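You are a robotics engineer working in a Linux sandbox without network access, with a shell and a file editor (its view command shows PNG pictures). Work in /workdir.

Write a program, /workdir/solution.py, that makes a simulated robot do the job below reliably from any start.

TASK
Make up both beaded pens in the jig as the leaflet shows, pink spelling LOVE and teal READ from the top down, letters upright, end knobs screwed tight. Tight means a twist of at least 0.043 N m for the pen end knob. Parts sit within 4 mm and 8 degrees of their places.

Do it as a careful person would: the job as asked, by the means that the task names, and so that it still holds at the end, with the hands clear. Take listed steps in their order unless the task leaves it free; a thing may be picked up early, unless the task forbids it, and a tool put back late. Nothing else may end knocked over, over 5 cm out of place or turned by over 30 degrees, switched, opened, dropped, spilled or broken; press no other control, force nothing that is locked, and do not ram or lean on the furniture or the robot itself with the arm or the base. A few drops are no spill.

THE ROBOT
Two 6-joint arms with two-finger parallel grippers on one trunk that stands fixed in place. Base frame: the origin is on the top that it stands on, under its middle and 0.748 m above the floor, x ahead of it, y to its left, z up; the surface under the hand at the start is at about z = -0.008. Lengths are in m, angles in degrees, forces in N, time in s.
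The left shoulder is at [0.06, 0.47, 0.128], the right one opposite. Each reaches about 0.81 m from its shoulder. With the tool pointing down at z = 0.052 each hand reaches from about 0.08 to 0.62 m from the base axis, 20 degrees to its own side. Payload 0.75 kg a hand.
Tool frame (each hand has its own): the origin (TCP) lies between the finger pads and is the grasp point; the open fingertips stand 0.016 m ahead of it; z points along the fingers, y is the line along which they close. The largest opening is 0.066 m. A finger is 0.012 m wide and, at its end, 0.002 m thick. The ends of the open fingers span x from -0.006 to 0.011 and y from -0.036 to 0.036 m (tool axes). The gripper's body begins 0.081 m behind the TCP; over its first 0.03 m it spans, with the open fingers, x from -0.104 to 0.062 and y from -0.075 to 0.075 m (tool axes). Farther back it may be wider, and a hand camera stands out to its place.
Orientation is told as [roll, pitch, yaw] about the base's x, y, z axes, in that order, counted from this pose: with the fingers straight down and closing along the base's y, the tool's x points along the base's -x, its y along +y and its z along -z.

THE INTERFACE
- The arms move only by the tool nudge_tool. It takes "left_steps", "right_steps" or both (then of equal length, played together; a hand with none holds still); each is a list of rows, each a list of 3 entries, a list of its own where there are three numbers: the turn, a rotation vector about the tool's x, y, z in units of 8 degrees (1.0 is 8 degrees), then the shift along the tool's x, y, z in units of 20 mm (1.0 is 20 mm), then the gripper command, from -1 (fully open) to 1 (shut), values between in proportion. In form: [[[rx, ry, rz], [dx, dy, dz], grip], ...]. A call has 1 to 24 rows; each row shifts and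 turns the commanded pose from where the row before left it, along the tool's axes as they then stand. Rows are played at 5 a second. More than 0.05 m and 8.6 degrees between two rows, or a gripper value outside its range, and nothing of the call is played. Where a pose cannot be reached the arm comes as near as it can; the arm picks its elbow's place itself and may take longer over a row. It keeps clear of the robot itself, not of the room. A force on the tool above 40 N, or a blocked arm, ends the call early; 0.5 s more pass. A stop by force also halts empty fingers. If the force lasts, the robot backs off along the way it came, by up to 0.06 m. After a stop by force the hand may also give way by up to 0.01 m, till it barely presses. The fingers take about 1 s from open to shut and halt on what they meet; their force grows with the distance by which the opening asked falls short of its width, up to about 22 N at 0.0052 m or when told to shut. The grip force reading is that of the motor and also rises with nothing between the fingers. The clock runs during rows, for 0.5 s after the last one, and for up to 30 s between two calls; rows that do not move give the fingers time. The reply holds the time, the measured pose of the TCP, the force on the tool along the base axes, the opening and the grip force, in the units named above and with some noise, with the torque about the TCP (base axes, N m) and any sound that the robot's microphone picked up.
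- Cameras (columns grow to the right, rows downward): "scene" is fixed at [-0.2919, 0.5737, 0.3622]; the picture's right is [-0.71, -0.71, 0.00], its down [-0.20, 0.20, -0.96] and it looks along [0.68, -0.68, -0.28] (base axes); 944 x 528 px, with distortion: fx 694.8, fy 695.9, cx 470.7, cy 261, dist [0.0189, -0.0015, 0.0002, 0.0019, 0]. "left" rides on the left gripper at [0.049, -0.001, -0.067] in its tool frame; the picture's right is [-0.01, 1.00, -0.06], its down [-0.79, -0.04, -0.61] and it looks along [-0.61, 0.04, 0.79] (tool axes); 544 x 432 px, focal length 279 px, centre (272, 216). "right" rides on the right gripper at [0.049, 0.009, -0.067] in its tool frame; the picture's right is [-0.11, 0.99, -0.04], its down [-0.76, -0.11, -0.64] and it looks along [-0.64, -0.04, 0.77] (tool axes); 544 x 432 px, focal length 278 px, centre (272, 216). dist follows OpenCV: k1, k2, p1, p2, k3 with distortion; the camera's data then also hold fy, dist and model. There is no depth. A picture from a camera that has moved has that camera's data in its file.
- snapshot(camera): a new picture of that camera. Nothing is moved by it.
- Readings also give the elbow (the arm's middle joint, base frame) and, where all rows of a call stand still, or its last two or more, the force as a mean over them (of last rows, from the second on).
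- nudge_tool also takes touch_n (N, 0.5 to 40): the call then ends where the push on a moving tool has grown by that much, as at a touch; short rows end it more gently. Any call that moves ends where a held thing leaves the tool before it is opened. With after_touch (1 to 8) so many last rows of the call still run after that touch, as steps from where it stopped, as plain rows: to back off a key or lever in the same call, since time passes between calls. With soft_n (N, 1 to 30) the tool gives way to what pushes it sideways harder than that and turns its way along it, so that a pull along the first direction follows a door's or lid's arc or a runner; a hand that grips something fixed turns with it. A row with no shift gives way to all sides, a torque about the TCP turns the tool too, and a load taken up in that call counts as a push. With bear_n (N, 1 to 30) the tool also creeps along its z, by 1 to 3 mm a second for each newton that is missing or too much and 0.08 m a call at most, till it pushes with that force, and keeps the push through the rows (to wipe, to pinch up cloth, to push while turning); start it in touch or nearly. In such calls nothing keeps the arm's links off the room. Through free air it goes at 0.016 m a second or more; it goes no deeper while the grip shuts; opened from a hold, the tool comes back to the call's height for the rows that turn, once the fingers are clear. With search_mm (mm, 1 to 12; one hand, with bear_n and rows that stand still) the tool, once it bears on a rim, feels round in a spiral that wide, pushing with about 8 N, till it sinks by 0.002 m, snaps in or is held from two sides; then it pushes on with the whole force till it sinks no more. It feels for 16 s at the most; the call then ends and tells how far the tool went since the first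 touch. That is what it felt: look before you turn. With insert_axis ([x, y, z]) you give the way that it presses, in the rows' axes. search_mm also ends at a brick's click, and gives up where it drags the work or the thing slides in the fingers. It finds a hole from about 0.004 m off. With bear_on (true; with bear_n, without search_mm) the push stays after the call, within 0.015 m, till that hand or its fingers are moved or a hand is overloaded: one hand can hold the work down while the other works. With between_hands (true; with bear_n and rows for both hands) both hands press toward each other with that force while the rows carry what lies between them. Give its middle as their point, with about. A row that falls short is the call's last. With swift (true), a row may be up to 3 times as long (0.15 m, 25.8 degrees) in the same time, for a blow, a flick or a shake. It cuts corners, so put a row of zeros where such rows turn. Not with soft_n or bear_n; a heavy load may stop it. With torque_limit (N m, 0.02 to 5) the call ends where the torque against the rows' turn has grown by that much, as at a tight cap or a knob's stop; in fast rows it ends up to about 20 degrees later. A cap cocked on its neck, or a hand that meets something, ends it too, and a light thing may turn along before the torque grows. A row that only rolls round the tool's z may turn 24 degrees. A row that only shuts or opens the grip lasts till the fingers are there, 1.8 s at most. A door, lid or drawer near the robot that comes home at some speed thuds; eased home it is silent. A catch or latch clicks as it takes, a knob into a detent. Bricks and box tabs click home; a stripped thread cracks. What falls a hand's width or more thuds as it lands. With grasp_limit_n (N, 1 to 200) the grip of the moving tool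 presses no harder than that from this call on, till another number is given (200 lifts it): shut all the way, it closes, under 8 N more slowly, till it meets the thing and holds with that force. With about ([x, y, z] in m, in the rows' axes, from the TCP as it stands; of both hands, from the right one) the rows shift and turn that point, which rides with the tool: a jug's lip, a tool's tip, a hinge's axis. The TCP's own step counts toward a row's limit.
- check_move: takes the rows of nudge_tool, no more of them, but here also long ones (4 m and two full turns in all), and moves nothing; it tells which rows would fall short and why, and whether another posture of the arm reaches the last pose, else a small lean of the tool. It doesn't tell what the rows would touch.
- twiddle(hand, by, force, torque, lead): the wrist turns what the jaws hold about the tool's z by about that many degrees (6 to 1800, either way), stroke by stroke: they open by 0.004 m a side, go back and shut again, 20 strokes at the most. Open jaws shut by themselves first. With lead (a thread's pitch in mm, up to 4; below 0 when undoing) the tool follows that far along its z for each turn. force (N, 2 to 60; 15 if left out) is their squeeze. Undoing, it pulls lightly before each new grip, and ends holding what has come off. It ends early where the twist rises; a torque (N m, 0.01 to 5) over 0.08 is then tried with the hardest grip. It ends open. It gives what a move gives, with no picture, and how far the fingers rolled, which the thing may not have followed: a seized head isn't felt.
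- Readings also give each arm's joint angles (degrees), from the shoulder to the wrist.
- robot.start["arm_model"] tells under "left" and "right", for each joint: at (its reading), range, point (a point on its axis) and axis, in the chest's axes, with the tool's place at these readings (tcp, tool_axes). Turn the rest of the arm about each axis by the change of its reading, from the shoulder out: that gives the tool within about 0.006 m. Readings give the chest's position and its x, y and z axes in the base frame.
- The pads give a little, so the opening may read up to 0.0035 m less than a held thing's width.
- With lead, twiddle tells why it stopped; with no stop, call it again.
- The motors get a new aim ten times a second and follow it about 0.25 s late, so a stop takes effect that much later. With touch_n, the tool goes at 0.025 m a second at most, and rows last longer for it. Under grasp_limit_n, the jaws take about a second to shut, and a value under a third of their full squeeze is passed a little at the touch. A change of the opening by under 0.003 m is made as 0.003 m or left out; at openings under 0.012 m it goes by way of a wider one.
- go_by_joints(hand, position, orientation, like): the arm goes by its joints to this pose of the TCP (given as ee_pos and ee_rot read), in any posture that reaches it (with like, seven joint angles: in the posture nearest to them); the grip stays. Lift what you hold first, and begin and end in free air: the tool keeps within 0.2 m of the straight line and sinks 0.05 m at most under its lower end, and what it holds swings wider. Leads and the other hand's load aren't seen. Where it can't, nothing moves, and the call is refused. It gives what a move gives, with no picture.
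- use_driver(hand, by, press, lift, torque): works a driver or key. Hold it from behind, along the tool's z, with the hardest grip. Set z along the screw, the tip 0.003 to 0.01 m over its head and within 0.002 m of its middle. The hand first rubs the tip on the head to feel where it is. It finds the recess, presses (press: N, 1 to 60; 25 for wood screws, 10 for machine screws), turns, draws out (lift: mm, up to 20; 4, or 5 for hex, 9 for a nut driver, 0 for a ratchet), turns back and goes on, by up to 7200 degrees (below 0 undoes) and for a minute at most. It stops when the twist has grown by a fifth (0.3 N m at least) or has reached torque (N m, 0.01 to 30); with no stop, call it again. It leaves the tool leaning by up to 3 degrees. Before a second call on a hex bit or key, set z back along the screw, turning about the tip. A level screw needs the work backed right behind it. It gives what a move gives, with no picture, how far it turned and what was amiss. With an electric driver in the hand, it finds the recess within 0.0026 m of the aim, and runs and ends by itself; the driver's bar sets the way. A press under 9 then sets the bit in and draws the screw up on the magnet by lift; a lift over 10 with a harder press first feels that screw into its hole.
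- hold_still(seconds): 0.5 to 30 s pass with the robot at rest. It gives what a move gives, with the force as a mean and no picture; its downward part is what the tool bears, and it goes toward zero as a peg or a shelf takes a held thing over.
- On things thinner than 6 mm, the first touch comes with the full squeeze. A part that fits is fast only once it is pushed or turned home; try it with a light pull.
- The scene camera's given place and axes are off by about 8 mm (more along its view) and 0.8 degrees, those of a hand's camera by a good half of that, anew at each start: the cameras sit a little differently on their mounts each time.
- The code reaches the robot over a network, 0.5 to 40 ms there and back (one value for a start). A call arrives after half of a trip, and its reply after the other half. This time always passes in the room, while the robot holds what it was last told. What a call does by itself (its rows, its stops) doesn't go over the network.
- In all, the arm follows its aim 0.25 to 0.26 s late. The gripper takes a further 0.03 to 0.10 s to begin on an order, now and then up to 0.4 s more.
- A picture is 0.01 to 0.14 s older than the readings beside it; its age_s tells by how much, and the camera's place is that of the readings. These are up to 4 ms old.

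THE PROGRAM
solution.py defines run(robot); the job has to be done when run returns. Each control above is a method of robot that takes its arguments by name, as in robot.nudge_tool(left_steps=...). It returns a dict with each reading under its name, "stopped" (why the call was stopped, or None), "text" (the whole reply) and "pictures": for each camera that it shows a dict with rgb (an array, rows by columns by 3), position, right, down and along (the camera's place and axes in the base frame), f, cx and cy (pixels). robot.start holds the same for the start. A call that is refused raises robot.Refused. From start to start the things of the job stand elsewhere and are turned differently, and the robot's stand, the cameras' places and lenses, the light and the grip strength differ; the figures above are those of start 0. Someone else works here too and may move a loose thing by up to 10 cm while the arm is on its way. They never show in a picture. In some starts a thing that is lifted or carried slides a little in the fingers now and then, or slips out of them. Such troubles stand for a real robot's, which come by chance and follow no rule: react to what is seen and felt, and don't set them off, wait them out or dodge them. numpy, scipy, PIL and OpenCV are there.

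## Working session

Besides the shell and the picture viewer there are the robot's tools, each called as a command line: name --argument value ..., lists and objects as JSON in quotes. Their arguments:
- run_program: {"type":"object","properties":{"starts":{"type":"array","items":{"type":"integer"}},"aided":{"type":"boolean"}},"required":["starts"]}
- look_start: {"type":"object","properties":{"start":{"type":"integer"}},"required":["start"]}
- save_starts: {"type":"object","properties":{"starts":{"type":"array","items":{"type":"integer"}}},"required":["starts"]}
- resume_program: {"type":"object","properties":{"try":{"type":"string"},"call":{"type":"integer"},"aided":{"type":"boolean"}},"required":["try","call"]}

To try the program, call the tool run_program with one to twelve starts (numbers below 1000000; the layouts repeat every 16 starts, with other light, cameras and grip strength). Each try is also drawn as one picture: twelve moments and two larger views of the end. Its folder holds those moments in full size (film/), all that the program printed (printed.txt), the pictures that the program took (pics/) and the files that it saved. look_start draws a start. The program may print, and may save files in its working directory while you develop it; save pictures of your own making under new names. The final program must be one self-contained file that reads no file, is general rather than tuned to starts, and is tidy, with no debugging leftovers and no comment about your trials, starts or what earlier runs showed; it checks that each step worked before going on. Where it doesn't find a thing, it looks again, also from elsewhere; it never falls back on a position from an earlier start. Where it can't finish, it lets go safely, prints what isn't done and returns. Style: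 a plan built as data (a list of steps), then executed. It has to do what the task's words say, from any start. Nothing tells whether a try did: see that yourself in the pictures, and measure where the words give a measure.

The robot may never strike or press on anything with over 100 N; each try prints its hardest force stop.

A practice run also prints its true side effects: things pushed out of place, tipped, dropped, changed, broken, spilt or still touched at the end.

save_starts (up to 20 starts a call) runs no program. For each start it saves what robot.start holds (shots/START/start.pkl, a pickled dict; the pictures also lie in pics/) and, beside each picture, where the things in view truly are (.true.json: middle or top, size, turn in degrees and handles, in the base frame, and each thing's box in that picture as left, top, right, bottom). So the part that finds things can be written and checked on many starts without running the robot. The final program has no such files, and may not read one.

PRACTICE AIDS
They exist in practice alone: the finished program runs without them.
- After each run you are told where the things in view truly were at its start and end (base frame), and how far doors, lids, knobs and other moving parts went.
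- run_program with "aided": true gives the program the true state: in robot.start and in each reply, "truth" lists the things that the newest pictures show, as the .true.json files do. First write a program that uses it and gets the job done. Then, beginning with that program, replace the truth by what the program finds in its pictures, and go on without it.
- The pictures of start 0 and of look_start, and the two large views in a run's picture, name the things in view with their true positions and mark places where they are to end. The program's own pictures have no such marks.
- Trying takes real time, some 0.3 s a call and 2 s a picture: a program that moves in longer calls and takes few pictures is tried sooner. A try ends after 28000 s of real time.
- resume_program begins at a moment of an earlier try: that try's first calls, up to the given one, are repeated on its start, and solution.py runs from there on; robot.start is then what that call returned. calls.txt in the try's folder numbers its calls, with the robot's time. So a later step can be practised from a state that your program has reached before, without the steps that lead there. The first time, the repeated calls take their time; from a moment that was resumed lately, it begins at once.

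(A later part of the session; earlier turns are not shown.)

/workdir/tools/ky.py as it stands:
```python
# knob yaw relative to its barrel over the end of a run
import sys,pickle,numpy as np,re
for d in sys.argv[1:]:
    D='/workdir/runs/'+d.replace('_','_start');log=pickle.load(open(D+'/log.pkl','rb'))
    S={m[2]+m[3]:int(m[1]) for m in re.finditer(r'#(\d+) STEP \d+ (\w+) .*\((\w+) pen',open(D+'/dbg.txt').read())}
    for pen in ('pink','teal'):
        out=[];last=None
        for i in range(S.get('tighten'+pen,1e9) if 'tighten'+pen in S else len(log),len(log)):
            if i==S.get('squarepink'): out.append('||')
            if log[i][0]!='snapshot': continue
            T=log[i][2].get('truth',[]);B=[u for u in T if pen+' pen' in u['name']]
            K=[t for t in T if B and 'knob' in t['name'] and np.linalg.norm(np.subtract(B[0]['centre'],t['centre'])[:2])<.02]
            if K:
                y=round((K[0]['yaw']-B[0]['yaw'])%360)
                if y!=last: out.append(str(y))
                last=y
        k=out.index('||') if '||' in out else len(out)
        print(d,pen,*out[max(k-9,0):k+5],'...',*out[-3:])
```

```bash
cd /workdir && ls runs | tail -12 && wc -l src/*.py && grep -h -i "wind" runs/037_35/dbg.txt | head -40; python tools/ky.py 037_35 037_37 037_39 037_40 037_44 037_45 037_46 037_48 2>&1 | tail -40
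```

```text
036_start34
036_start38
036_start41
036_start42
037_start35
037_start37
037_start39
037_start40
037_start44
037_start45
037_start46
037_start48
   150 src/10_geom.py
   151 src/20_shapes.py
   202 src/30_vision.py
   264 src/35_parts.py
    41 src/37_rod.py
   188 src/40_arm.py
   109 src/50_calib.py
   206 src/60_bench.py
   200 src/65_table.py
   309 src/70_hands.py
   323 src/80_job.py
  2143 total
037_35 pink 204 244 284 329 14 60 106 151 69 || 68 69 ... || 68 69
037_35 teal 351 187 25 219 52 248 81 277 249 || 248 249 ... || 248 249
037_37 pink 166 218 263 310 353 38 232 || ... 38 232 ||
037_37 teal 55 93 126 167 214 256 || 169 170 169 170 ... 170 169 170
037_39 pink 220 258 302 346 31 77 122 275 || 274 275 274 275 ... 275 274 275
037_39 teal 189 35 245 90 302 150 354 201 47 || 16 15 ... || 16 15
037_40 pink 54 94 138 182 228 272 319 3 278 || ... 3 278 ||
037_40 teal 12 235 99 322 190 53 279 143 118 || ... 143 118 ||
037_44 pink 20 64 109 152 191 234 276 154 || 153 154 153 ... 153 154 153
037_44 teal 62 286 151 17 242 106 332 196 134 || ... 196 134 ||
037_45 pink 158 4 211 59 264 115 322 175 174 || 175 174 ... || 175 174
037_45 teal 358 41 85 129 173 217 259 299 || 75 ... 299 || 75
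037_46 pink 4 39 82 126 173 218 263 339 340 || 339 340 ... || 339 340
037_46 teal 321 356 32 76 122 164 209 || 26 25 ... || 26 25
037_48 pink 215 78 304 168 34 259 123 349 292 || ... 349 292 ||
037_48 teal 313 354 39 84 129 173 232 || 233 232 233 232 ... 232 233 232grep: runs/037_35/dbg.txt: No such file or directory
```

```bash
cd /workdir && for s in 35 37 39 40 44 45 46 48; do echo == $s; grep -h -i -E "wind|tight" runs/037_start$s/dbg.txt | cut -c1-220 | tail -14; done; cat tools/ky.py | head -40
```

```text
== 35
#1261   wind 20 0.002 -1 0 1 -1 2 -1 3 1 -2 1 2 -3 [-3.5 -4.5 -0.8] [0.444 0.243 0.369]
#1282   wind 20 0.013 4 2 1 0 3 -3 1 4 2 -2 2 3 [-0.2 -0.7 -0.9] [-0.302 -0.218 -0.616]
#1303   wind 20 0.012 5 3 1 -2 7 2 -1 1 1 0 2 -1 [-2.7 -5.7 -2.4] [-0.369 0.003 -0.074]
#1322   wind 20 0.022 0 1 3 0 2 5 7 -2 3 1 4 1 [-2.6 -4.7 -3.6] [-0.393 0.225 -0.494]
#1341   wind 20 0.008 0 3 -2 2 1 -1 4 0 0 3 -1 0 [0.2 -1.2 -0.5] [-0.17 0.676 -0.184]
#1366   wind 20 0.022 -2 6 3 0 2 3 4 1 5 0 0 0 [-4. -5.8 -2.9] [-0.572 0.212 -0.139]
#1389   wind 20 -0. 3 0 -1 -1 2 -2 1 -2 2 1 3 -2 [-4. -4.7 -2.3] [-0.038 0.461 -0.123]
#1408   wind 20 0.016 1 2 -2 5 0 -2 5 2 3 1 5 -1 [-2.9 -4.9 -0.6] [-0.355 0.323 -0.189]
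#1427   wind 20 0.03 0 4 2 6 6 3 1 2 1 3 -1 8 [-3. -5.7 0.5] [0.227 0.467 0.117]
#1444   wind 20 0.008 3 3 0 -3 1 3 1 2 -2 0 1 1 [-2.7 -4.2 -2.1] [-0.186 0.181 -0.201]
#1463   wind 20 -0. 2 3 1 -6 4 -5 0 1 3 0 -1 0 [-2.8 -4.4 -0.2] [0.084 -0.278 -0.21]
#1482   wind 20 0.004 -2 2 2 2 -2 0 2 1 2 -2 0 -4 [-2.3 -4.6 0.9] [-0.198 -0.414 -0.518]
#1499   wind 20 0.07 6 2 7 12 5 10 10 7 5 9 8 2 [0.8 -0.8 0.1] [0.121 -0.066 0.392]
#1518   wind 20 0.068 9 1 9 7 1 6 13 4 9 10 9 8 [-1.1 -5.2 -0.2] [-0.071 0.479 0.451]
== 37
#862   wind 20 0.022 -1 3 1 2 6 -2 -1 1 4 5 2 7 2 3 1 1 5 2 2 3 2 -2 1 [1.8 2.5 -0.7] [-0.182 -0.422 -0.505]
#893   wind 20 0.01 2 2 -1 4 2 -1 1 3 1 2 3 -1 2 1 0 2 1 -4 2 -1 0 0 4 [1.6 3.4 -0.9] [-0.077 0.001 0.591]
#924   wind 20 0.011 4 2 1 2 -2 0 -1 3 2 -1 3 4 2 2 1 3 1 2 -2 0 -1 2 1 [3.4 4.7 1.] [0.13 -0.297 -0.411]
#955   wind 20 0.013 -1 0 4 3 1 1 2 0 -1 2 1 1 5 0 0 3 2 2 1 -3 0 5 0 [2.4 2. 0.5] [-0.355 -0.43 -0.605]
#984   wind 20 0.012 0 3 3 -2 2 2 3 2 1 4 3 -4 1 1 -1 3 0 1 1 1 1 1 0 [3. 3.5 5.2] [0.111 -0.921 -0.108]
#1021   wind 20 0.055 2 1 2 0 0 -1 2 5 0 2 4 6 10 11 8 5 14 11 4 12 13 3 10 [-0.9 -0.4 -2.] [-0.52 -0.643 0.2]
#1101 STEP 24 tighten the gold knob (teal pen)
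#1130   wind None 0.009 2 0 4 4 2 3 3 -4 2 -3 2 1 -2 4 1 1 -1 -2 2 -2 -2 3 4 [1.6 1.8 -1.2] [0.175 0.543 0.064]
#1171   wind 20 0.015 2 4 1 1 3 2 -1 1 4 2 -2 4 6 0 2 1 0 1 -1 0 3 2 1 [2.8 3.3 3.] [0.171 0.247 -0.237]
#1210   wind 20 0.016 -2 0 3 0 2 1 1 0 -1 2 0 4 3 6 0 2 3 1 3 1 0 2 2 [1.7 1.6 -1.] [-0.582 -0.927 0.876]
#1239   wind 20 0.015 1 3 2 3 2 1 3 1 2 1 0 1 0 -1 1 1 2 1 1 2 0 1 5 [2.7 2.9 0.1] [-0.047 -0.309 -0.228]
#1272   wind 20 0.015 4 0 3 1 4 -1 3 1 3 -2 6 2 4 0 -2 1 3 0 2 3 3 -1 2 [1. 0.1 0.2] [-0.268 -0.23 -0.522]
#1301   wind 20 0.009 3 -2 3 4 0 3 0 0 0 2 4 0 4 1 -3 2 -1 2 0 1 -1 1 1 [2.1 3.1 -1.] [-0.174 -0.596 -0.329]
#1332   wind 20 0.072 -1 1 4 1 2 0 3 14 7 6 11 14 6 7 13 4 11 12 6 7 14 12 4 [2.6 1.3 -0.5] [-0.069 -0.131 0.078]
== 39
#1209   wind 20 0.011 0 1 0 1 3 2 0 1 -1 5 0 [-1.6 -3.5 0.9] [0.175 0.102 0.19]
#1227   wind 20 0.017 0 3 -2 2 2 2 -1 2 4 3 3 [-2.7 -4.5 0.] [-0.077 -0.118 -0.439]
#1247   wind 20 -0.002 -3 -3 1 -1 -2 1 -1 0 1 1 1 [-1.9 -4.7 -0.6] [0.353 -0.389 -0.218]
#1265   wind 20 -0. -4 -3 2 0 -1 -3 0 0 0 2 3 [-2.4 -5.6 0.3] [0.973 0.541 -0.198]
#1285   wind 20 0.002 3 2 -2 -1 0 0 -2 -1 1 2 4 [-2.2 -5.3 -2.6] [0.466 -0.027 -0.707]
#1307   wind 20 0.007 1 2 -1 1 -2 -1 0 0 4 -2 5 [-2.3 -5.1 -1.8] [0.237 -0.36 -0.727]
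#1327   wind 20 -0.008 3 -6 0 -2 -1 -5 1 -1 2 0 3 [-2.1 -4.4 3.8] [0.587 -0.371 0.39]
#1359   wind 20 0.014 2 0 0 1 2 1 1 3 3 1 2 [-2.4 -4. -2.8] [-0.19 0.636 -0.591]
#1377   wind 20 0.011 -2 -2 0 1 5 1 -1 1 1 4 1 [-2.5 -4. -0.1] [0.065 0.279 0.09]
#1395   wind 20 0.012 1 1 6 0 2 1 -2 1 1 3 0 [-2.2 -3.4 1.] [0.194 0.508 0.011]
#1427   wind 20 0.015 6 2 1 0 -2 3 1 1 3 4 2 [0.3 -1.7 7.7] [0.544 -0.2 -0.116]
#1445   wind 20 0.004 2 3 -2 -2 -2 0 0 4 2 -1 1 [-2.3 -3.4 0.9] [0.326 -0.359 -0.001]
#1469   wind 20 0.012 2 2 2 0 0 1 -4 3 0 6 3 [1. 0.5 0.6] [0.614 0.311 0.074]
#1491   wind 20 0.084 6 6 7 13 8 5 13 9 3 12 10 [-2.1 -3.3 -0.5] [-0.826 -0.245 1.091]
== 40
#1411   wind 20 -0.011 2 2 -1 -3 -1 -1 -2 0 -4 0 [-2.1 2.1 10.8] [-1.23 0.719 -5.36]
#1430   wind 20 -0.006 -1 -1 -2 1 -1 -2 1 0 -3 2 [-4.2 3.6 -1.5] [-0.388 -0.602 -0.169]
#1445   wind 20 -0.016 -4 -1 -1 -4 -2 -1 -1 -1 0 -3 [-4.1 3.1 0.2] [0.05 -0.27 -0.094]
#1460   wind 20 -0.013 -4 -2 -3 -1 -3 -3 1 -1 2 -1 [-3.5 3.5 -1.8] [0.079 0.151 -1.097]
#1477   wind 20 -0.025 0 -5 -1 -1 -5 -3 0 -4 1 -3 [-4. 3.2 -2.5] [0.308 -0.057 -0.512]
#1494   wind 20 -0.015 -4 -1 -3 -1 2 -5 -2 0 0 -3 [-3.5 2.8 2.4] [-0.098 0.022 0.317]
#1511   wind 20 -0.005 -1 -1 0 -1 2 2 -3 -4 2 -1 [-3.3 3.1 -2.1] [0.117 -0.057 -0.288]
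#1528   wind 20 -0.016 -4 2 1 -1 -3 -4 -5 -7 3 -1 [-4.8 3.8 -1.6] [0.239 -0.372 -0.297]
#1545   wind 20 -0.003 0 -2 -2 0 -1 -1 2 2 0 0 [-3.2 3.6 -2.4] [0.018 -0.382 -0.305]
#1560   wind 20 -0.007 2 1 0 1 -2 -1 -3 1 0 -3 [-3.7 3.2 0.8] [0.141 -0.304 -0.599]
#1575   wind 20 -0.003 -1 1 3 -2 0 -4 -3 0 3 -1 [-3.3 2.5 3.] [-0.182 -0.244 0.337]
#1598   wind 20 -0.011 -2 5 -4 0 -4 0 -3 -4 -2 -1 [-3.7 3.1 1.2] [-0.473 -0.848 -0.199]
#1615   wind 20 0.059 3 7 6 7 4 4 9 4 -1 14 [-4.9 3.9 -1.1] [-0.1 -0.118 0.613]
#1634   wind 20 0.055 4 3 9 6 3 2 9 5 3 11 [-6.1 3.6 -0.8] [-0.264 -0.639 0.709]
== 44
#1213   wind 20 -0.038 1 -2 -1 -7 -4 -6 -4 -1 -3 -7 [-3.7 3.7 0.7] [-0.293 -0.198 -0.073]
#1232   wind 20 -0.014 2 -2 -1 -4 -1 -1 -2 -1 1 0 [0.2 0.4 0.2] [-0.003 -0.748 -0.299]
#1247   wind 20 -0.016 -2 1 3 -4 -2 -2 0 -6 0 -3 [-3.6 4.4 -2.1] [-0.226 0.288 0.112]
#1266   wind 20 -0.002 0 -1 1 -2 0 -1 -3 0 0 5 [-4.1 4.5 -2.1] [0.459 -0.799 0.216]
#1281   wind 20 -0.01 -1 -1 -4 0 -2 -1 -2 0 -1 1 [-2.5 3. 4.4] [-0.797 0.487 0.44]
#1302   wind 20 -0.014 5 -2 -4 -2 -1 -4 -1 -3 0 3 [-3.7 4.5 -2.6] [-0.301 -0.529 -0.292]
#1319   wind 20 -0.009 0 1 -2 0 0 -1 -4 -4 0 3 [-5. 5.5 0.2] [0.147 -0.893 -0.584]
#1338   wind 20 -0.014 -4 0 -1 0 0 -5 -3 -5 -3 4 [-2.9 2.3 -0.9] [-0.303 -0.128 -0.192]
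#1355   wind 20 -0.008 1 -2 4 -6 -3 -4 0 -1 -1 5 [-4.8 4.6 -0.3] [-0.173 -0.81 0.025]
#1370   wind 20 -0.013 -1 2 -2 -1 1 -4 -3 0 -1 -2 [-3.8 3.9 0.1] [-0.366 -0.044 -0.288]
#1387   wind 20 -0.008 3 2 0 0 -1 -4 -4 1 2 -2 [-4.1 3.8 -1.] [-0.321 -0.235 0.101]
#1404   wind 20 -0.013 0 2 -4 -1 -1 -5 -2 -2 -1 1 [-5. 4.8 -2.2] [0.325 -0.594 -0.386]
#1421   wind 20 0.027 2 -3 -3 1 2 10 1 1 5 9 [-4.5 4. -2.] [-0.038 -0.078 0.724]
#1440   wind 20 0.044 2 6 4 2 0 7 5 3 6 6 [-4.7 4.5 -3.5] [0.161 0.551 -0.482]
== 45
#1174   wind 20 0.003 3 4 -2 -4 1 0 0 -2 3 2 1 [-3.2 4.2 0.3] [0.202 -0.023 -0.068]
#1196   wind 20 -0.027 4 0 -3 -4 -2 -2 -5 -3 -3 -5 0 [-3.1 2.4 0.9] [-0.305 0.13 -0.041]
#1222   wind 20 0.001 3 -4 1 -3 -2 -5 2 -1 -1 6 8 [-3.8 3.3 2.7] [-0.198 0.4 0.249]
#1242   wind 20 0.093 6 7 12 6 14 11 5 9 10 7 13 [-4.5 3.2 -0.2] [-1.229 -1.251 0.639]
#1321 STEP 24 tighten the gold knob (teal pen)
#1354   wind None 0.003 1 -1 3 0 -1 1 2 -2 0 0 1 3 -1 -3 -3 2 -3 0 1 8 -3 3 0 [1.9 3.9 -0.2] [-0.815 -0.839 -0.282]
#1387   wind 20 0.015 0 3 3 1 8 -1 0 4 1 6 1 1 -3 -1 -1 1 1 -1 0 0 4 4 0 [2.6 4.4 1.4] [-0.107 0.189 0.221]
#1422   wind 20 0.016 0 0 1 3 -1 1 3 5 3 2 -4 -1 3 1 5 6 0 1 2 0 3 3 0 [2.4 3.3 7.] [0.583 -0.491 -0.261]
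#1457   wind 20 0.017 1 3 2 3 3 2 3 2 3 -1 0 -2 1 -3 2 1 3 2 3 3 -2 7 0 [3.9 4.5 2.6] [-0.778 -1.327 -0.484]
#1488   wind 20 0.014 4 5 3 0 4 2 2 3 2 1 1 4 -2 0 -2 2 1 4 2 1 -3 -3 4 [-0.8 -0.1 -2.4] [-0.556 -1.574 1.576]
#1519   wind 20 0.013 -2 4 2 0 3 1 1 1 1 -3 6 4 -1 2 3 -2 1 1 2 2 2 -3 1 [2.7 3.3 0.1] [-0.119 0.166 -0.581]
#1550   wind 20 0.021 1 4 1 2 -3 3 3 2 3 4 2 2 1 0 4 6 4 2 1 3 -1 3 2 [2.2 1.3 1.9] [-0.55 -0.748 -0.302]
#1585   wind 20 0.014 3 2 1 1 4 2 1 0 -2 3 -2 6 -2 -1 -2 1 4 -1 1 5 5 1 1 [0.9 0.3 1.4] [-0.705 -1.244 -0.202]
#1616   wind 20 0.04 3 -2 -2 0 4 -2 1 -3 2 1 2 -1 2 1 4 7 5 11 18 11 6 10 10 [2.4 2.8 -0.5] [-0.223 0.366 -0.18]
== 46
#988   wind 20 0.013 -1 1 3 0 -3 2 -3 4 3 0 -1 0 3 0 3 1 1 2 -1 2 4 4 2 [3.6 3.8 -0.2] [-0.195 -0.058 -0.107]
#1017   wind 20 0.013 1 2 0 4 1 2 0 1 1 1 1 2 1 1 0 -3 2 1 2 6 4 0 0 [2.8 3. 1.9] [0.618 1.066 -0.026]
#1048   wind 20 0.014 -1 -1 4 2 0 1 3 2 2 3 1 3 0 1 5 1 1 -3 -1 6 1 2 0 [-0.5 -1.1 -0.7] [-0.831 -2.292 1.393]
#1079   wind 20 0.026 1 0 6 -2 0 2 0 -2 1 2 2 3 0 2 4 1 -3 2 2 6 9 11 7 [-1.8 -2. -4.1] [-0.387 -0.308 0.259]
#1114   wind 20 0.075 1 6 10 6 8 11 9 2 10 11 4 13 9 2 7 8 4 6 10 4 5 11 8 [2.4 2. 0.9] [0.136 0.392 -0.329]
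#1194 STEP 24 tighten the gold knob (teal pen)
#1223   wind None 0.002 2 4 -1 1 -1 5 -1 1 -1 1 1 -3 3 6 1 1 0 -2 -3 -5 -1 -1 1 [2.7 2.4 0.5] [-0.051 -0.817 0.219]
#1254   wind 20 0.011 3 0 -1 1 -2 0 -2 2 0 1 1 1 0 1 2 2 3 -1 5 2 6 1 1 [3.3 2.3 1.3] [-0.497 -0.064 0.108]
#1285   wind 20 0.016 0 0 1 -1 1 5 2 2 2 -2 -3 2 3 5 8 1 0 1 -2 2 6 0 2 [0.8 1.6 0.6] [-0.485 -0.668 -0.291]
#1314   wind 20 0.01 4 1 4 2 3 0 0 3 -4 4 -1 6 -2 0 0 2 -1 0 4 1 3 -2 -1 [-0.3 -1.2 1.8] [-0.46 -1.04 -0.582]
#1345   wind 20 0.008 2 2 4 -2 0 1 1 5 -3 0 3 -1 1 2 1 5 0 -1 -2 1 1 1 -1 [-0.6 -1.2 0.6] [-1.38 -1.661 -0.571]
#1380   wind 20 0.022 2 0 4 3 2 4 3 4 4 3 3 1 2 1 4 1 1 0 0 0 3 2 3 [0.2 0.7 0.7] [-0.636 -1.071 -0.358]
#1411   wind 20 0.013 1 -2 1 -1 2 0 0 4 3 1 0 -3 0 4 0 0 4 3 2 1 1 6 4 [4. 3.3 -0.2] [-0.616 -0.794 0.208]
#1444   wind 20 0.04 4 -1 0 -2 5 6 -2 2 -1 5 3 -2 0 7 8 7 4 9 10 5 8 13 4 [-0.2 -1.4 0.9] [-1.206 -1.119 -0.381]
== 48
#1144   wind 20 0.003 -2 -4 2 2 -1 -4 4 3 -3 2 [-3.7 4.8 -1.9] [0.973 0.684 -0.864]
#1164   wind 20 0.006 0 1 -1 -3 1 0 0 2 2 3 [-3.7 4.1 0.1] [-0.329 -0.235 -0.03]
#1180   wind 20 -0.017 1 -2 -3 -4 -4 -4 -2 -2 3 4 [-3.7 3.7 0.4] [-0.087 -0.981 -0.224]
#1198   wind 20 0.047 1 -3 3 4 8 9 3 5 8 6 [-3.9 3.7 -2.9] [-0.881 -1.445 1.58]
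#1212   wind 20 0.065 2 9 6 8 5 7 4 6 7 7 [-3.5 2.5 -2.6] [-1.415 -1.605 0.187]
#1283 STEP 24 tighten the gold knob (teal pen)
#1318   wind None 0.009 0 2 1 -3 1 1 0 1 2 -1 -4 1 4 4 2 -2 4 3 2 -1 -1 1 4 [3. 4. 0.7] [-1.331 0.126 1.375]
#1349   wind 20 0.02 -2 4 -2 0 2 5 2 -1 2 9 2 4 6 0 0 -4 3 3 2 2 3 1 -1 [-0.6 0. 0.1] [0.235 -0.417 -0.528]
#1378   wind 20 0.024 -1 1 3 2 4 0 4 -1 2 2 2 4 1 4 6 1 0 4 2 4 1 4 3 [4.3 4.9 2.7] [-0.694 -0.87 0.193]
#1411   wind 20 0.02 1 4 6 1 1 5 2 0 -1 -1 -2 -2 3 4 5 5 2 3 5 4 -1 2 0 [3.1 2.9 -0.3] [-0.025 0.621 0.776]
#1440   wind 20 0.022 -2 1 0 5 3 4 6 4 1 4 2 2 3 2 3 -1 4 3 -1 0 -3 3 3 [-0.6 -0.6 0.1] [-0.658 -0.389 -0.31]
#1471   wind 20 0.011 1 3 2 1 3 -1 0 -1 4 1 0 3 0 -1 2 3 1 0 4 3 -3 2 1 [-0.7 1.4 1.1] [-0.593 -0.866 -0.535]
#1504   wind 20 0.022 0 4 2 2 4 0 3 -2 2 1 1 2 1 -1 1 1 3 0 1 2 5 7 8 [1.9 2.7 0.] [-0.06 -0.84 0.089]
#1535   wind 20 0.07 9 8 3 10 8 6 12 9 1 10 8 0 9 11 6 4 11 7 5 8 10 -1 9 [4.8 4.3 1.5] [-0.191 -1.747 -0.419]
# knob yaw relative to its barrel over the end of a run
import sys,pickle,numpy as np,re
for d in sys.argv[1:]:
    D='/workdir/runs/'+d.replace('_','_start');log=pickle.load(open(D+'/log.pkl','rb'))
    S={m[2]+m[3]:int(m[1]) for m in re.finditer(r'#(\d+) STEP \d+ (\w+) .*\((\w+) pen',open(D+'/dbg.txt').read())}
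    for pen in ('pink','teal'):
        out=[];last=None
        for i in range(S.get('tighten'+pen,1e9) if 'tighten'+pen in S else len(log),len(log)):
            if i==S.get('squarepink'): out.append('||')
            if log[i][0]!='snapshot': continue
            T=log[i][2].get('truth',[]);B=[u for u in T if pen+' pen' in u['name']]
            K=[t for t in T if B and 'knob' in t['name'] and np.linalg.norm(np.subtract(B[0]['centre'],t['centre'])[:2])<.02]
            if K:
                y=round((K[0]['yaw']-B[0]['yaw'])%360)
                if y!=last: out.append(str(y))
                last=y
        k=out.index('||') if '||' in out else len(out)
        print(d,pen,*out[max(k-9,0):k+5],'...',*out[-3:])
```

```bash
cd /workdir && cat src/80_job.py src/70_hands.py
```

```text
# ---------------------------------------------------------------- the steps of the job

@dataclass(frozen=True)
class Step:
    action: str
    kind: Kind = None
    pen: str = None
    height: float = None    # of the part's middle above the table when it is in place, nominal

    def __str__(self):
        what = {"survey": "table", "square": "beads"}.get(self.action, self.kind)
        return f"{self.action} the {what}" + (f" ({self.pen} pen)" if self.pen else "")


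WORDS = {"pink": [("red", "L"), ("orange", "O"), ("purple", "V"), ("white", "E")],
         "teal": [("blue", "R"), ("white", "E"), ("yellow", "A"), ("green", "D")]}
STACK = PEN_SEAT + COLLAR_END
BARRELS = [Step("seat", Kind("barrel", pen), pen, PEN_SEAT) for pen in WORDS]
BEADS = [Step("thread", Kind("bead", *WORDS[pen][3 - row]), pen, STACK + (row + 0.5) * BEAD_EDGE)
         for row in range(4) for pen in WORDS]
KNOBS = [Step("start", Kind("knob", "gold"), pen, STACK + 4 * BEAD_EDGE + KNOB_HEIGHT / 2)
         for pen in WORDS]
PARTS = BARRELS + BEADS + KNOBS
PLAN = ([Step("survey")]
        + [replace(step, action="free") for step in BEADS + KNOBS]
        + BARRELS + BEADS
        + [replace(step, action=action) for step in KNOBS for action in ("start", "tighten")]
        + [replace(step, action="square") for step in BARRELS])

TIGHT = 0.043          # N m
WIDE_GAP = 0.03        # the opening that passes beads however they are turned
SOCKET_PLAY = 6 * DEG  # how far tightening turns a pen clockwise in its socket
ATTEMPTS = 6


class Job:
    """Carries out the steps; each action raises Trouble unless its result has been checked."""

    def __init__(self, robot):
        self.bench = Bench(robot)
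        self.table = Table(self.bench, [step.kind for step in PARTS])
        self.hands = Hands(self.bench, self.table)
        self.begun = set()

    def carry_out(self, step):
        fetches = step.action in ("seat", "thread", "start")
        action = self.fit if fetches else getattr(self, step.action)
        for _ in range(ATTEMPTS):
            try:
                self.hands.recover()
                return action(step)
            except Trouble as trouble:
                print(f"{step}: {trouble}")
                DBG("TROUBLE", step, trouble)
        if step.action != "free":
            raise Trouble(f"could not {step}")

    def on_axis(self, pen, height):
        """The upright pose on a socket's axis, at a nominal height above the table."""
        return self.bench.jig @ shift([0, SOCKET_Y[pen], height])

    def target(self, step):
        turns, rise = {"barrel": (6, 0.06), "bead": (4, PEN_SEAT + ROD_END - step.height + 0.024),
                       "knob": (12, 0.025)}[step.kind.form]
        goals = self.on_axis(step.pen, step.height) @ turn("z", np.arange(turns) * 2 * np.pi / turns)
        return Target(lambda in_hand: goals, rise, step.pen)

    def survey(self, step):
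        self.table.survey(self.bench.calibrate())

    def free(self, step):
        """Moves a part out of a place where no hand would get at it well once the pens stand."""
        def boxed_in(part, limit):
            tops, self.bench.tops = self.bench.tops, dict.fromkeys(SOCKET_Y, PEN_TOP)
            self.bench.open_places.append(part.place.copy())
            stuck = self.bench.jig_gap(part.place) < 0.13 and not self.hands.can_lift(part, limit)
            self.bench.tops = tops
            self.bench.open_places.pop()
            return stuck

        if any(part.kind == step.kind and boxed_in(part, 7) for part in self.table.parts):
            part = self.table.find(step.kind, lambda part: (not boxed_in(part, EASY), not boxed_in(part, 7)))
            if boxed_in(part, EASY):
                self.hands.relay(part, self.target(step))

    def fit(self, step):
        """Fetches a step's part and brings it to its place, unless it already got there."""
        self.table.kinds = [later.kind for later in PARTS[PARTS.index(step):]]
        if step not in self.begun or not self.in_place(step):
            hold = self.hands.fetch(step.kind, self.target(step))
            self.begun.add(step)
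            getattr(self, step.action)(hold, step)
            if not self.in_place(step):
                raise Trouble("it is not seen in its place")

    def seat(self, hold, step):
        hands, bench = self.hands, self.bench
        bench.tops[step.pen] = SOCKET_TOP
        for _ in range(3):
            bench.go(hold.arm, hold.tool_for(hold.goal, 0.06))
            if not hands.watch(hold):
                break
        for rise in (0.05, 0.03):
            hold.arm.slide(hold.tool_for(hold.goal, rise), 0.008)
            hands.watch(hold, hold.arm.settle(hold.tool_for(hold.goal, rise), 1 * MM))
        hold.lodges = hold.goal[2, 3] + 17 * MM
        hands.lower(hold, shift(5 * MM * EZ) @ hold.goal, 5 * MM)
        if hold.pose[2, 3] > hold.lodges:
            raise Trouble("it does not go into its socket")
        hands.release(hold, 0.06)

    def sight_rod(self, hold, pen, length):
        """Finds the end of a standing pen's rod from three places, with a part in the hand."""
        arm, seated = hold.arm, self.on_axis(pen, PEN_SEAT)
        above = carry(seated, ROD_END * EZ) + 0.028 * EZ
        working = hold.tool_for(hold.goal, above[2] - hold.goal[2, 3])
        leaning = [hand_pose(above, arm.bearing(above) + aside * DEG, 40 * DEG) for aside in (0, -30, 30)]
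        for pose in [working] * int(working[2, 0] < -0.2) + leaning:
            places = [pose @ shift(aside * EY) for aside in (-0.035, 0.035, 0)]
            if all(self.bench.can_be(arm, place, 1 * MM) for place in places):
                break
        else:
            raise Trouble(f"no place from which to see the {pen} rod")
        scenes = []
        self.bench.go(arm, places[0])
        for place in places:
            arm.slide(place)
            view = arm.look()
            self.hands.watch(hold, view)
            scenes.append((view, view.clear([carry(hold.pose, hold.part.kind.shape.corners)])))
        end, mark = find_rod_end(scenes, seated, length, MM * np.array([8, 8, 1.5]))
        DBG("  rod", (end - carry(seated, ROD_END * EZ)) / MM, mark)
        if mark < 0.3:
            raise Trouble(f"the end of the {pen} rod is not seen")
        return end

    def put_on_rod(self, hold, step, depth):
        """Lowers a held part over the end of a rod, by so much or till it bears there."""
        hands, arm = self.hands, hold.arm
        foot = -step.kind.shape.corners[:, 2].min()
        for _ in range(4):
            end = self.sight_rod(hold, step.pen, min(PEN_SEAT + ROD_END - step.height + foot - 4 * MM, 0.025))
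            touching = shift(end + self.bench.size * foot * EZ - hold.goal[:3, 3]) @ hold.goal
            self.bench.go(arm, hold.tool_for(touching, 18 * MM))
            hands.watch(hold)
            arm.slide(hold.tool_for(touching, 6 * MM), 0.008)
            for _ in range(3):
                if not hands.watch(hold, arm.settle(hold.tool_for(touching, 2.5 * MM), 0.4 * MM, 1 * MM)):
                    break
            hold.lodges = touching[2, 3] - 0.4 * depth
            hands.lower(hold, shift(-depth * EZ) @ touching, 2 * MM, 5)
            hands.watch(hold)
            if hold.pose[2, 3] < hold.lodges:
                return
            DBG("  MISSED", (touching - hold.pose)[2, 3] / MM)
            arm.slide(shift(0.02 * EZ) @ arm.pose, 0.008)
        raise Trouble("it does not go onto the rod")

    def thread(self, hold, step):
        self.put_on_rod(hold, step, 7 * MM)
        self.hands.lower(hold, shift(1 * MM * EZ) @ hold.goal, 6 * MM)
        self.hands.release(hold, hold.target.rise)

    def start(self, hold, step):
        self.put_on_rod(hold, step, 6 * MM)
        hold.arm.follow(self.stroke(hold.arm, hold.arm.pose, step)[1][:24], 0.008)
        self.hands.release(hold, 0.03)

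    def views_of(self, step):
        """Scenes of a step's place from different sides, taken as they are asked for."""
        bench, place, rays = self.bench, self.on_axis(step.pen, step.height)[:3, 3], []
        bench.tops[step.pen] = PEN_TOP
        sockets = [carry(self.on_axis(pen, 0), SOCKET_HULL) for pen in SOCKET_Y]
        arms = sorted(bench.arms, key=lambda arm: -abs(arm.q - REST_JOINTS).max())
        for arm, distance, lean, aside in itertools.product(
                arms, (0.16, 0.2, 0.25), (35, 45, 25), (0, -30, 30, -60, 60)):
            outlook = arm.aimed_at(place, distance, arm.bearing(place) + aside * DEG, lean * DEG)
            ray = outlook[:3, :3] @ GAZE
            line_of_sight = place - np.outer(np.arange(0.03, distance, 0.005), ray)
            if (len(rays) < 5 and all(angle_between(ray, other) > 20 * DEG for other in rays)
                    and bench.can_be(arm, outlook, 8 * MM, opening=0.05)
                    and bench.jig_gap(line_of_sight, step.pen).min() > 6 * MM):
                bench.go(arm, outlook, 0.05)
                view = arm.look()
                rays.append(ray)
                yield view, view.clear(sockets)

    def in_place(self, step):
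        """Whether a step's part is seen on its pen or in its socket."""
        poses = self.on_axis(step.pen, step.height) @ turn("z", DEG * np.arange(0, 90, 15))
        for view, clear in self.views_of(step):
            mark, seen = match_part(view, step.kind, poses, clear, 6 * MM, level=False)
            legible = step.kind.form != "bead" or reading([(view, clear)], step.kind, seen) > 0.74
            DBG("  check", mark, legible, (seen - poses[0])[:3, 3] / MM)
            if mark > 0.52 and legible:
                return True
        return False

    def stroke(self, arm, tool, step):
        """The postures in which an arm turns a tool pose clockwise about a pen, as far as it can."""
        axis = shift(self.on_axis(step.pen, 0)[:3, 3])
        halves = []
        for way in (1, -1):
            halves.append([arm.joints_for(tool)])
            for angle in way * DEG * np.arange(7, 360, 7):
                q = arm.joints_for(axis @ turn("z", angle) @ inv(axis) @ tool)
                if (joint_room(q) < 4 * DEG or q[2] < 45 * DEG or abs(q - halves[-1][-1]).max() > 30 * DEG
                        or self.bench.room(arm, q, opening=GAP, astride=step.pen) < 8 * MM):
                    break
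                halves[-1].append(q)
        return halves[0][::-1], halves[1][1:]

    def wind(self, arm, path, squeeze=None):
        """Makes a stroke and comes back with open fingers; gives the twists felt on the way."""
        arm.settle(arm.pose_at(path[0]), 1 * MM, 1 * MM)
        if squeeze:
            arm.grip(0, grasp_limit_n=squeeze)
        twists = []
        for stretch in np.array_split(path[1:], len(path) // 2):
            with suppress(Slipped):
                arm.follow(stretch)
            twists.append(arm.twist)
        missing = arm.width < KNOB_RADIUS
        DBG("  wind", squeeze, np.mean(twists[1:]), *[round(100 * t) for t in twists], arm.force, (carry(arm.pose, TIPS) - carry(arm.pose_at(path[-1]), TIPS)) / MM)
        arm.grip(GAP)
        arm.follow(path[::-1])
        if missing:
            raise Trouble("it is not between the fingers")
        return twists[1:]

    def tighten(self, step):
        """Turns the knob till the fingers, whose squeeze is limited, slip on it at enough twist."""
        if step in self.begun:
            self.fit(replace(step, action="start"))
        self.begun.add(step)
        tips, ways = self.on_axis(step.pen, step.height - 1.5 * MM)[:3, 3], []
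        for arm, lean in itertools.product(self.bench.arms, (0, 8, 15, 22, 29, 36)):
            path = sum(self.stroke(arm, hand_pose(tips, arm.bearing(tips), lean * DEG), step), [])
            ways.append((len(path) - 0.2 * lean, arm, path))
        _, arm, path = max(ways, key=lambda way: way[0])
        DBG("  strokes", arm.hand, _, len(path))
        if len(path) < 6:
            raise Trouble("no hand can turn it")
        half = len(path) // 2
        self.bench.go(arm, arm.pose_at(path[half]) @ shift(-0.025 * EZ), GAP)
        arm.slide(arm.pose_at(path[half]), 0.008)
        arm.follow(path[half::-1])
        idle, twists = [], []
        while len(idle) < 20:
            idle += self.wind(arm, path)
        while len(twists) < 14 or np.mean(twists[-14:]) - np.mean(idle) < 1.25 * TIGHT:
            if len(twists) > 260:
                raise Trouble("it does not get tight")
            twists += self.wind(arm, path, 20 if len(twists) < 200 else 24)
        arm.follow(path[:half + 1])
        arm.slide(arm.pose @ shift(-0.025 * EZ), 0.01)

    def pinch(self, arm, tools):
        """Squares a threaded bead to the first tool pose; tells whether one pinch did that.

        A bead that jams on its corners is taken in the second pose and turned clockwise.
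        """
        for tool in (tools[0], *[tools[1]] * 4):
            arm.slide(tool, 0.008)
            arm.settle(tool, 0.7 * MM, 1 * MM)
            arm.grip(0, grasp_limit_n=200)
            jammed = arm.width > 1.05 * BEAD_EDGE * self.bench.size
            DBG("  pinch", arm.width / MM / self.bench.size, arm.force, yaws(self.bench, arm))
            if tool is tools[1]:
                with suppress(Slipped):
                    arm.slide(tools[0], 0.008)
            arm.grip(WIDE_GAP)
            if not jammed:
                return tool is tools[0]
        raise Trouble("a bead does not turn")

    def square(self, step):
        """Pinches a pen's beads from the bottom up till two rounds find them all square."""
        rows = [self.on_axis(step.pen, bead.height - 4 * MM)[:3, 3]
                for bead in BEADS if bead.pen == step.pen]
        ways = []
        for arm, lean, side in itertools.product(self.bench.arms, (35, 45, 25, 15), range(4)):
            heading = heading_of(self.bench.jig[:, 0]) + side * 90 * DEG - SOCKET_PLAY / 3
            tools = [[hand_pose(row, heading + swing * DEG, lean * DEG) for swing in (0, 25)]
                     for row in rows]
            away = tools[-1][0] @ shift(-0.04 * EZ)
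            strain = self.hands.strain(arm, sum(tools, [away]), None, WIDE_GAP, step.pen)
            ways.append((strain + 0.1 * abs(lean - 38), arm, tools, away))
        strain, arm, tools, away = min(ways, key=lambda way: way[0])
        DBG("  square", arm.hand, strain)
        if strain == np.inf:
            raise Trouble("no hand gets at them")
        self.bench.go(arm, away, WIDE_GAP)
        arm.slide(tools[-1][0], 0.008)
        rounds = []
        while rounds[-2:] != [True, True] and len(rounds) < 8:
            rounds.append(all([self.pinch(arm, pair) for pair in tools]))
        arm.slide(away, 0.008)
        DBG("  squared", yaws(self.bench, arm))
        if not rounds[-1]:
            raise Trouble("they do not stay square")

    def withdraw(self):
        """Lays down what is still held and takes both hands clear, as far as that can be done."""
        for move, *arms in [(self.hands.recover,)] + [(self.bench.rest, arm) for arm in self.bench.arms]:
< truncated lines 306-334 >
...0, skew, cant,
                  4 + (abs(skew) + abs(cant)) / 7)
                 for skew in (0, 15, -15, 30, -30, 45) for cant in (0, 15, -15, 28, -28)]
ROUGH_PINCHES += [(22, offset, 0, 0, 3) for offset in (12, -12, 24)]


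def grasps(part, rough):
    """Ways to pinch a resting part: tool pose, the part's pose once pinched, opening and cost."""
    form, size = part.kind.form, norm(part.pose[:3, 2])
    along = heading_of(part.pose[:, 2 if on_side(part.pose) else 0])
    step = {"bead": 90, "knob": 30, "barrel": 360}[form]
    if on_side(part.pose):
        step = max(step, 180) // (1 + rough)
    point = part.place - 2 * MM * EZ * (form != "bead")
    for opening, offset, skew, cant, cost in PINCHES + ROUGH_PINCHES * rough:
        if (skew and form != "bead") or (abs(offset) > 5 and form != "barrel"):
            continue
        aligned = shift(part.place) @ turn("z", skew * DEG) @ shift(-part.place) @ part.pose
        for rank, lean in enumerate(LEANS[form]):
            for heading in along + DEG * (skew + np.arange(0, 360, step)):
                tool = (shift(point) @ turn("z", heading) @ turn("x", cant * DEG)
                        @ hand_pose(offset * MM * EX, 0, lean * DEG))
                yield tool, part.pose if rough else aligned, opening * MM * size, cost + 0.4 * rank


@dataclass
class Target:
    """Where a part is to go."""
    goals: object           # gives the part's possible poses there for its pose in the hand
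    rise: float             # the height from which it is lowered
    pen: str = None         # the pen that the fingers then straddle
    rough: bool = False     # whether any pinch will do, however the part sits in it


@dataclass
class Hold:
    """A part in a hand (or to be taken by it), with the pose at which it is to be left."""
    arm: Arm
    part: Part
    opening: float
    grasp: np.ndarray       # the tool's pose in the resting part's frame
    in_hand: np.ndarray     # the part's pose in the tool's frame
    target: Target
    goal: np.ndarray
    strain: float
    lodges: float = -np.inf     # below this height the part is on a rod or in a socket
    by_flats: bool = False      # whether a barrel has rolled off its corners in the fingers

    @property
    def pose(self):
        return self.arm.pose @ self.in_hand

    @property
    def firm(self):
        return 9 * MM < self.arm.width < (22 if self.target.rough else 18) * MM

    def tool_for(self, pose, rise=0.0):
        return shift(rise * EZ) @ pose @ inv(self.in_hand)


class Hands:
    """Chooses an arm and a grasp for a part, takes it and keeps an eye on it."""

    def __init__(self, bench, table):
        self.bench, self.table, self.hold = bench, table, None
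        self.failed_grasps = []

    def strain(self, arm, poses, things, opening=GAP, astride=None):
        """How awkward these tool poses are for an arm; infinite where one can't be taken."""
        postures = []
        for pose in poses:
            postures.append(arm.joints_for(pose))
            if joint_room(postures[-1]) < 1 * DEG:
                return np.inf
        room = self.bench.room(arm, np.array(postures), -2 * MM, things, opening, astride).min()
        if room < -1 * MM:
            return np.inf
        stretch = max(60 * DEG - min(q[2] for q in postures), 0)
        return (8 * MM / (room + 1.5 * MM) + 20 * DEG / min(map(joint_room, postures))
                + 6 * stretch + abs(postures[0][3]) + 0.3 * abs(postures[0][5]))

    def strain_at(self, arm, tool, target, things=None):
        """The strain of coming down to a tool pose at a target and drawing back from it."""
        poses = [shift(target.rise * EZ) @ tool, tool, tool @ shift(-target.rise * EZ)]
        return self.strain(arm, poses, things, GAP, target.pen)

    def easiest_goal(self, arm, in_hand, target, things):
        """The strain and pose of the best way for a part so held to come down on a target."""
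        choices = [(self.strain_at(arm, goal @ inv(in_hand), target, things), goal)
                   for goal in target.goals(in_hand)]
        return min([(np.inf, None)] + choices, key=lambda choice: choice[0])

    def choose(self, part, target, limit=np.inf):
        """The easiest hold that brings a part to a target, or None."""
        things, best = self.table.things(part, target.rough), None
        for grasp, arm in itertools.product(grasps(part, target.rough), self.bench.arms):
            tool, pinched, opening, cost = grasp
            if cost < limit:
                cost += 5 * sum(norm(pose_error(tool, failed) / np.repeat([8 * MM, 20 * DEG], 3)) < 1
                                for failed in self.failed_grasps)
                way_in = [tool @ shift(-back * EZ) for back in (0, 0.012, 0.025, 0.05)]
                cost += self.strain(arm, way_in + [shift(0.012 * EZ) @ tool], things, opening)
            if cost < limit:
                in_hand = inv(tool) @ pinched
                strain, goal = self.easiest_goal(arm, in_hand, target, things)
                if cost + strain < limit:
                    limit = cost + strain
                    best = Hold(arm, part, opening, inv(part.pose) @ tool, in_hand, target, goal, limit)
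        return best

    def put_down_at(self, spot, part):
        """The target of leaving a part at a spot: upright, or on its side if it is upside down."""
        wanted = 90 * DEG * (part.kind.form == "barrel" or tilt_of(part.pose) > 135 * DEG)

        def goals(in_hand):
            lean = min(DEG * np.arange(-34, 45, 2), key=lambda lean: abs(
                tilt_of(hand_pose(spot, 0, lean) @ in_hand) - wanted))
            for heading in DEG * np.arange(0, 360, 30):
                pose = hand_pose(spot, heading, lean) @ in_hand
                pose[2, 3] += spot[2] - carry(pose, part.kind.shape.corners)[:, 2].min()
                if abs(tilt_of(pose) - wanted) < 17 * DEG:
                    yield pose

        return Target(goals, 0.04)

    def moved_to(self, spot, part):
        """The target of leaving a part at a spot the way up that it is."""
        goals = turn("z", DEG * np.arange(0, 360, 30)) @ part.pose
        goals[:, :3, 3] = spot - (part.kind.shape.corners @ part.pose[2, :3]).min() * EZ
        return Target(lambda in_hand: goals, 0.04, rough=True)

    def can_lift(self, part, limit, rough=False):
        return self.choose(part, Target(lambda _: [part.pose], 0.012, rough=rough), limit) is not None

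    def choose_relay(self, part, target, limit=np.inf):
        """A hold that moves a part to a spot from where it can go to its target, or None."""
        fallback, spots = None, list(itertools.islice(self.table.free_spots(), 25))
        for spot in spots * self.can_lift(part, min(2 * limit, 25)):
            hold = self.choose(part, self.put_down_at(spot, part), limit)
            if hold:
                heading = heading_of(hold.tool_for(hold.goal)[:, 1])
                upright = lying(part.kind, spot, heading, 0, spot[2], self.bench.size)
                left = Part(part.kind, hold.goal if on_side(hold.goal) else upright, 1)
                if self.choose(left, target, EASY):
                    return hold
            fallback = fallback or hold
        for spot in spots * (not fallback and self.can_lift(part, 2 * limit, rough=True)):
            fallback = fallback or self.choose(part, self.moved_to(spot, part), limit)
        return fallback

    def take(self, hold):
        """Closes in on a part, looking as it goes, and lifts it."""
        arm, part = hold.arm, hold.part
        DBG("take", part.kind, arm.hand, hold.opening, arm.joints_for(part.pose @ hold.grasp) / DEG, arm.joints_for(hold.tool_for(hold.goal)) / DEG, hold.strain)
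        self.failed_grasps.append(part.pose @ hold.grasp)
        self.bench.go(arm, part.pose @ hold.grasp @ shift(-0.05 * EZ), hold.opening)
        scenes = []
        for back in (0.022, 0):
            view, clear = self.table.scene(arm.look(), part.place)
            if showing([(view, clear)], part.kind, part.pose):
                mark, pose = judge(view, part.kind, [part.pose], clear, 8 * MM)
                if mark < 0.45:
                    raise Trouble(f"the {part.kind} is no longer where it was")
                part.pose = pose
                scenes.append((view, clear))
                self.table.measure(part, scenes)
                DBG("  close in", mark, part.place)
            tool = part.pose @ hold.grasp @ shift(-back * EZ)
            arm.slide(tool @ shift(-3 * MM * EZ))
            arm.settle(tool, *((1.5 * MM, 3 * MM) if back else (0.8 * MM, 1 * MM)))
        self.hold = hold
        arm.grip(0, grasp_limit_n=200)
        hold.in_hand = inv(arm.pose) @ tool @ hold.in_hand
        hold.in_hand[1, 3] = 0
        self.table.parts.remove(part)
        arm.load = np.c_[part.balls(hold.in_hand)]
        self.feel(hold)
        arm.slide(shift(0.012 * EZ) @ arm.pose, 0.008)
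        arm.slide(arm.pose @ shift(-0.045 * EZ))
        self.watch(hold, fresh=True)
        self.failed_grasps.pop()

    def feel(self, hold):
        if not hold.firm:
            raise Trouble(f"the {hold.part.kind} is not in the fingers")
        hold.part.pose = hold.pose

    def watch(self, hold, view=None, fresh=False):
        """Measures how the part sits in the fingers now; tells whether it has slid."""
        self.feel(hold)
        if hold.target.rough:
            return False
        arm, kind = hold.arm, hold.part.kind
        rolled = kind.form == "barrel" and hold.by_flats != (arm.width < FLATS * self.bench.size)
        if rolled:
            hold.in_hand, hold.by_flats = hold.in_hand @ turn("z", 30 * DEG), not hold.by_flats
        view = view or arm.look()
        clear, before, tool = view.clear(), hold.pose, arm.pose
        pivot = frame(before[:3, 3], before[:3, 2], np.cross(tool[:3, 1], before[:3, 2]))
        sway, least = (2, 2.0) if kind.form == "barrel" else (0.1, 1.4)

        def fitted(swing, within=8 * MM):
            guess = pivot @ turn("y", swing * DEG) @ inv(pivot) @ before
            _, guess = match_part(view, kind, [guess], clear, within, level=False)
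            found, fit = fit_pose([sight_of(view, kind, clear)], guess, [1, 0.5, 1, sway, 5, 0.01],
                                  pivot, (6, 4, 3, 2, 2), before)
            return fit.share() - 0.1 * bool(swing), found

        fits = [fitted(0)]
        if fits[0][0] < 0.65:
            fits += [fitted(0, 0), *map(fitted, (-8, 8, -18, 18, -30, 30))]
        share, pose = max(fits, key=lambda fit: fit[0])
        ends = np.outer(np.percentile(kind.shape.corners[:, 2], (0, 100)), EZ)
        moved = norm(view.pixels(carry(pose, ends)) - view.pixels(carry(before, ends)), axis=1)
        slid = rolled or moved.max() > least
        DBG("  watch", "SLID" * int(slid), "ROLLED" * int(rolled), arm.width / MM, share, hold.in_hand[:3, 3] / MM, moved, tool[:3, :3].T @ pose_error(pose, before)[:3] / MM, tool[:3, :3].T @ pose_error(pose, before)[3:] / DEG) if slid or fresh or share < 0.6 else 0
        if share > 0.35 and (slid or fresh):
            hold.in_hand = inv(tool) @ pose
        if rolled or not arm.reaches(hold.tool_for(hold.goal, hold.target.rise)):
            hold.goal = self.easiest_goal(arm, hold.in_hand, hold.target, self.table.things())[1]
        if hold.goal is None or (hold.target.pen and share < 0.35):
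            raise Trouble(f"the {kind} sits badly in the fingers")
        return slid

    def lower(self, hold, goal, stride, push=6):
        """Lowers the part to a pose unless it bears on something; gives how far it stays short."""
        arm, start = hold.arm, hold.pose[:3, 3] - goal[:3, 3]
        free, slack = arm.force[2], np.r_[0.4 * MM, 0.4 * MM, 1 * MM, np.full(3, 1 * DEG)]
        DBG; trace = []
        for _ in range(6 + int(2 * start[2] / stride)):
            short = hold.pose[2, 3] - goal[2, 3]
            DBG; trace.append(f"{short / MM:.1f}/{norm(hold.pose[:2, 3] - goal[:2, 3] - start[:2] * short / start[2]) / MM:.1f}/{arm.force[2] - free:.0f}")
            if short < 0.6 * MM or arm.force[2] - free > push:
                break
            arm.correct(hold.tool_for(shift(start * max(short - stride, 0) / start[2]) @ goal), slack)
        DBG("  lower", *trace)
        self.feel(hold)
        return hold.pose[2, 3] - goal[2, 3]

    def let_go(self, hold):
        self.hold, hold.arm.load = None, hold.arm.load[:0]
        hold.arm.grip(GAP)

    def release(self, hold, back):
        self.let_go(hold)
        hold.arm.slide(hold.arm.pose @ shift(-back * EZ), 0.01)

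    def put_down(self, hold):
        """Leaves the held part on the table at its goal."""
        self.bench.go(hold.arm, hold.tool_for(hold.goal, 0.04))
        self.watch(hold)
        hold.arm.slide(hold.tool_for(hold.goal, 6 * MM), 0.01)
        self.lower(hold, hold.goal, 2 * MM)
        self.table.parts.append(hold.part)
        self.release(hold, 0.05)

    def relay(self, part, target, limit=np.inf):
        """Moves a part to a handier spot; tells whether that could be done within a strain."""
        hold = self.choose_relay(part, target, limit)
        if hold:
            self.take(hold)
            self.put_down(hold)
        return hold is not None

    def fetch(self, kind, target):
        """Takes a part so that it can go to a target, first moving it if that is easier."""
        for _ in range(5):
            part = self.table.find(kind, lambda part: self.choose(part, target, EASY) is None)
            hold = self.choose(part, target)
            strain = hold.strain if hold else np.inf
            if strain < EASY or not self.relay(part, target, strain - 5):
                break
        else:
            hold = None
        if not hold:
            raise Trouble(f"no hand gets at the {kind} the right way")
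        self.take(hold)
        return hold

    def recover(self):
        """Frees the working arm and lays down what it holds, or notes where that has fallen."""
        hold, bench = self.hold, self.bench
        if hold and not (hold.firm and hold.pose[2, 3] > hold.lodges):
            self.let_go(hold)
            hold.part.pose = lying(hold.part.kind, hold.pose[:3, 3], 0, 0, bench.level, bench.size)
            self.table.doubtful.insert(0, hold.part)
        for arm in bench.arms:
            bench.back_off(arm)
        if self.hold:
            for leave, spot in itertools.product((self.put_down_at, self.moved_to),
                                                 self.table.free_spots()):
                target = leave(spot, hold.part)
                _, goal = self.easiest_goal(hold.arm, hold.in_hand, target, self.table.things())
                if goal is not None:
                    hold.target, hold.goal, hold.lodges = target, goal, -np.inf
                    return self.put_down(hold)
            raise Trouble(f"there is no room to lay the {hold.part.kind} down")
```

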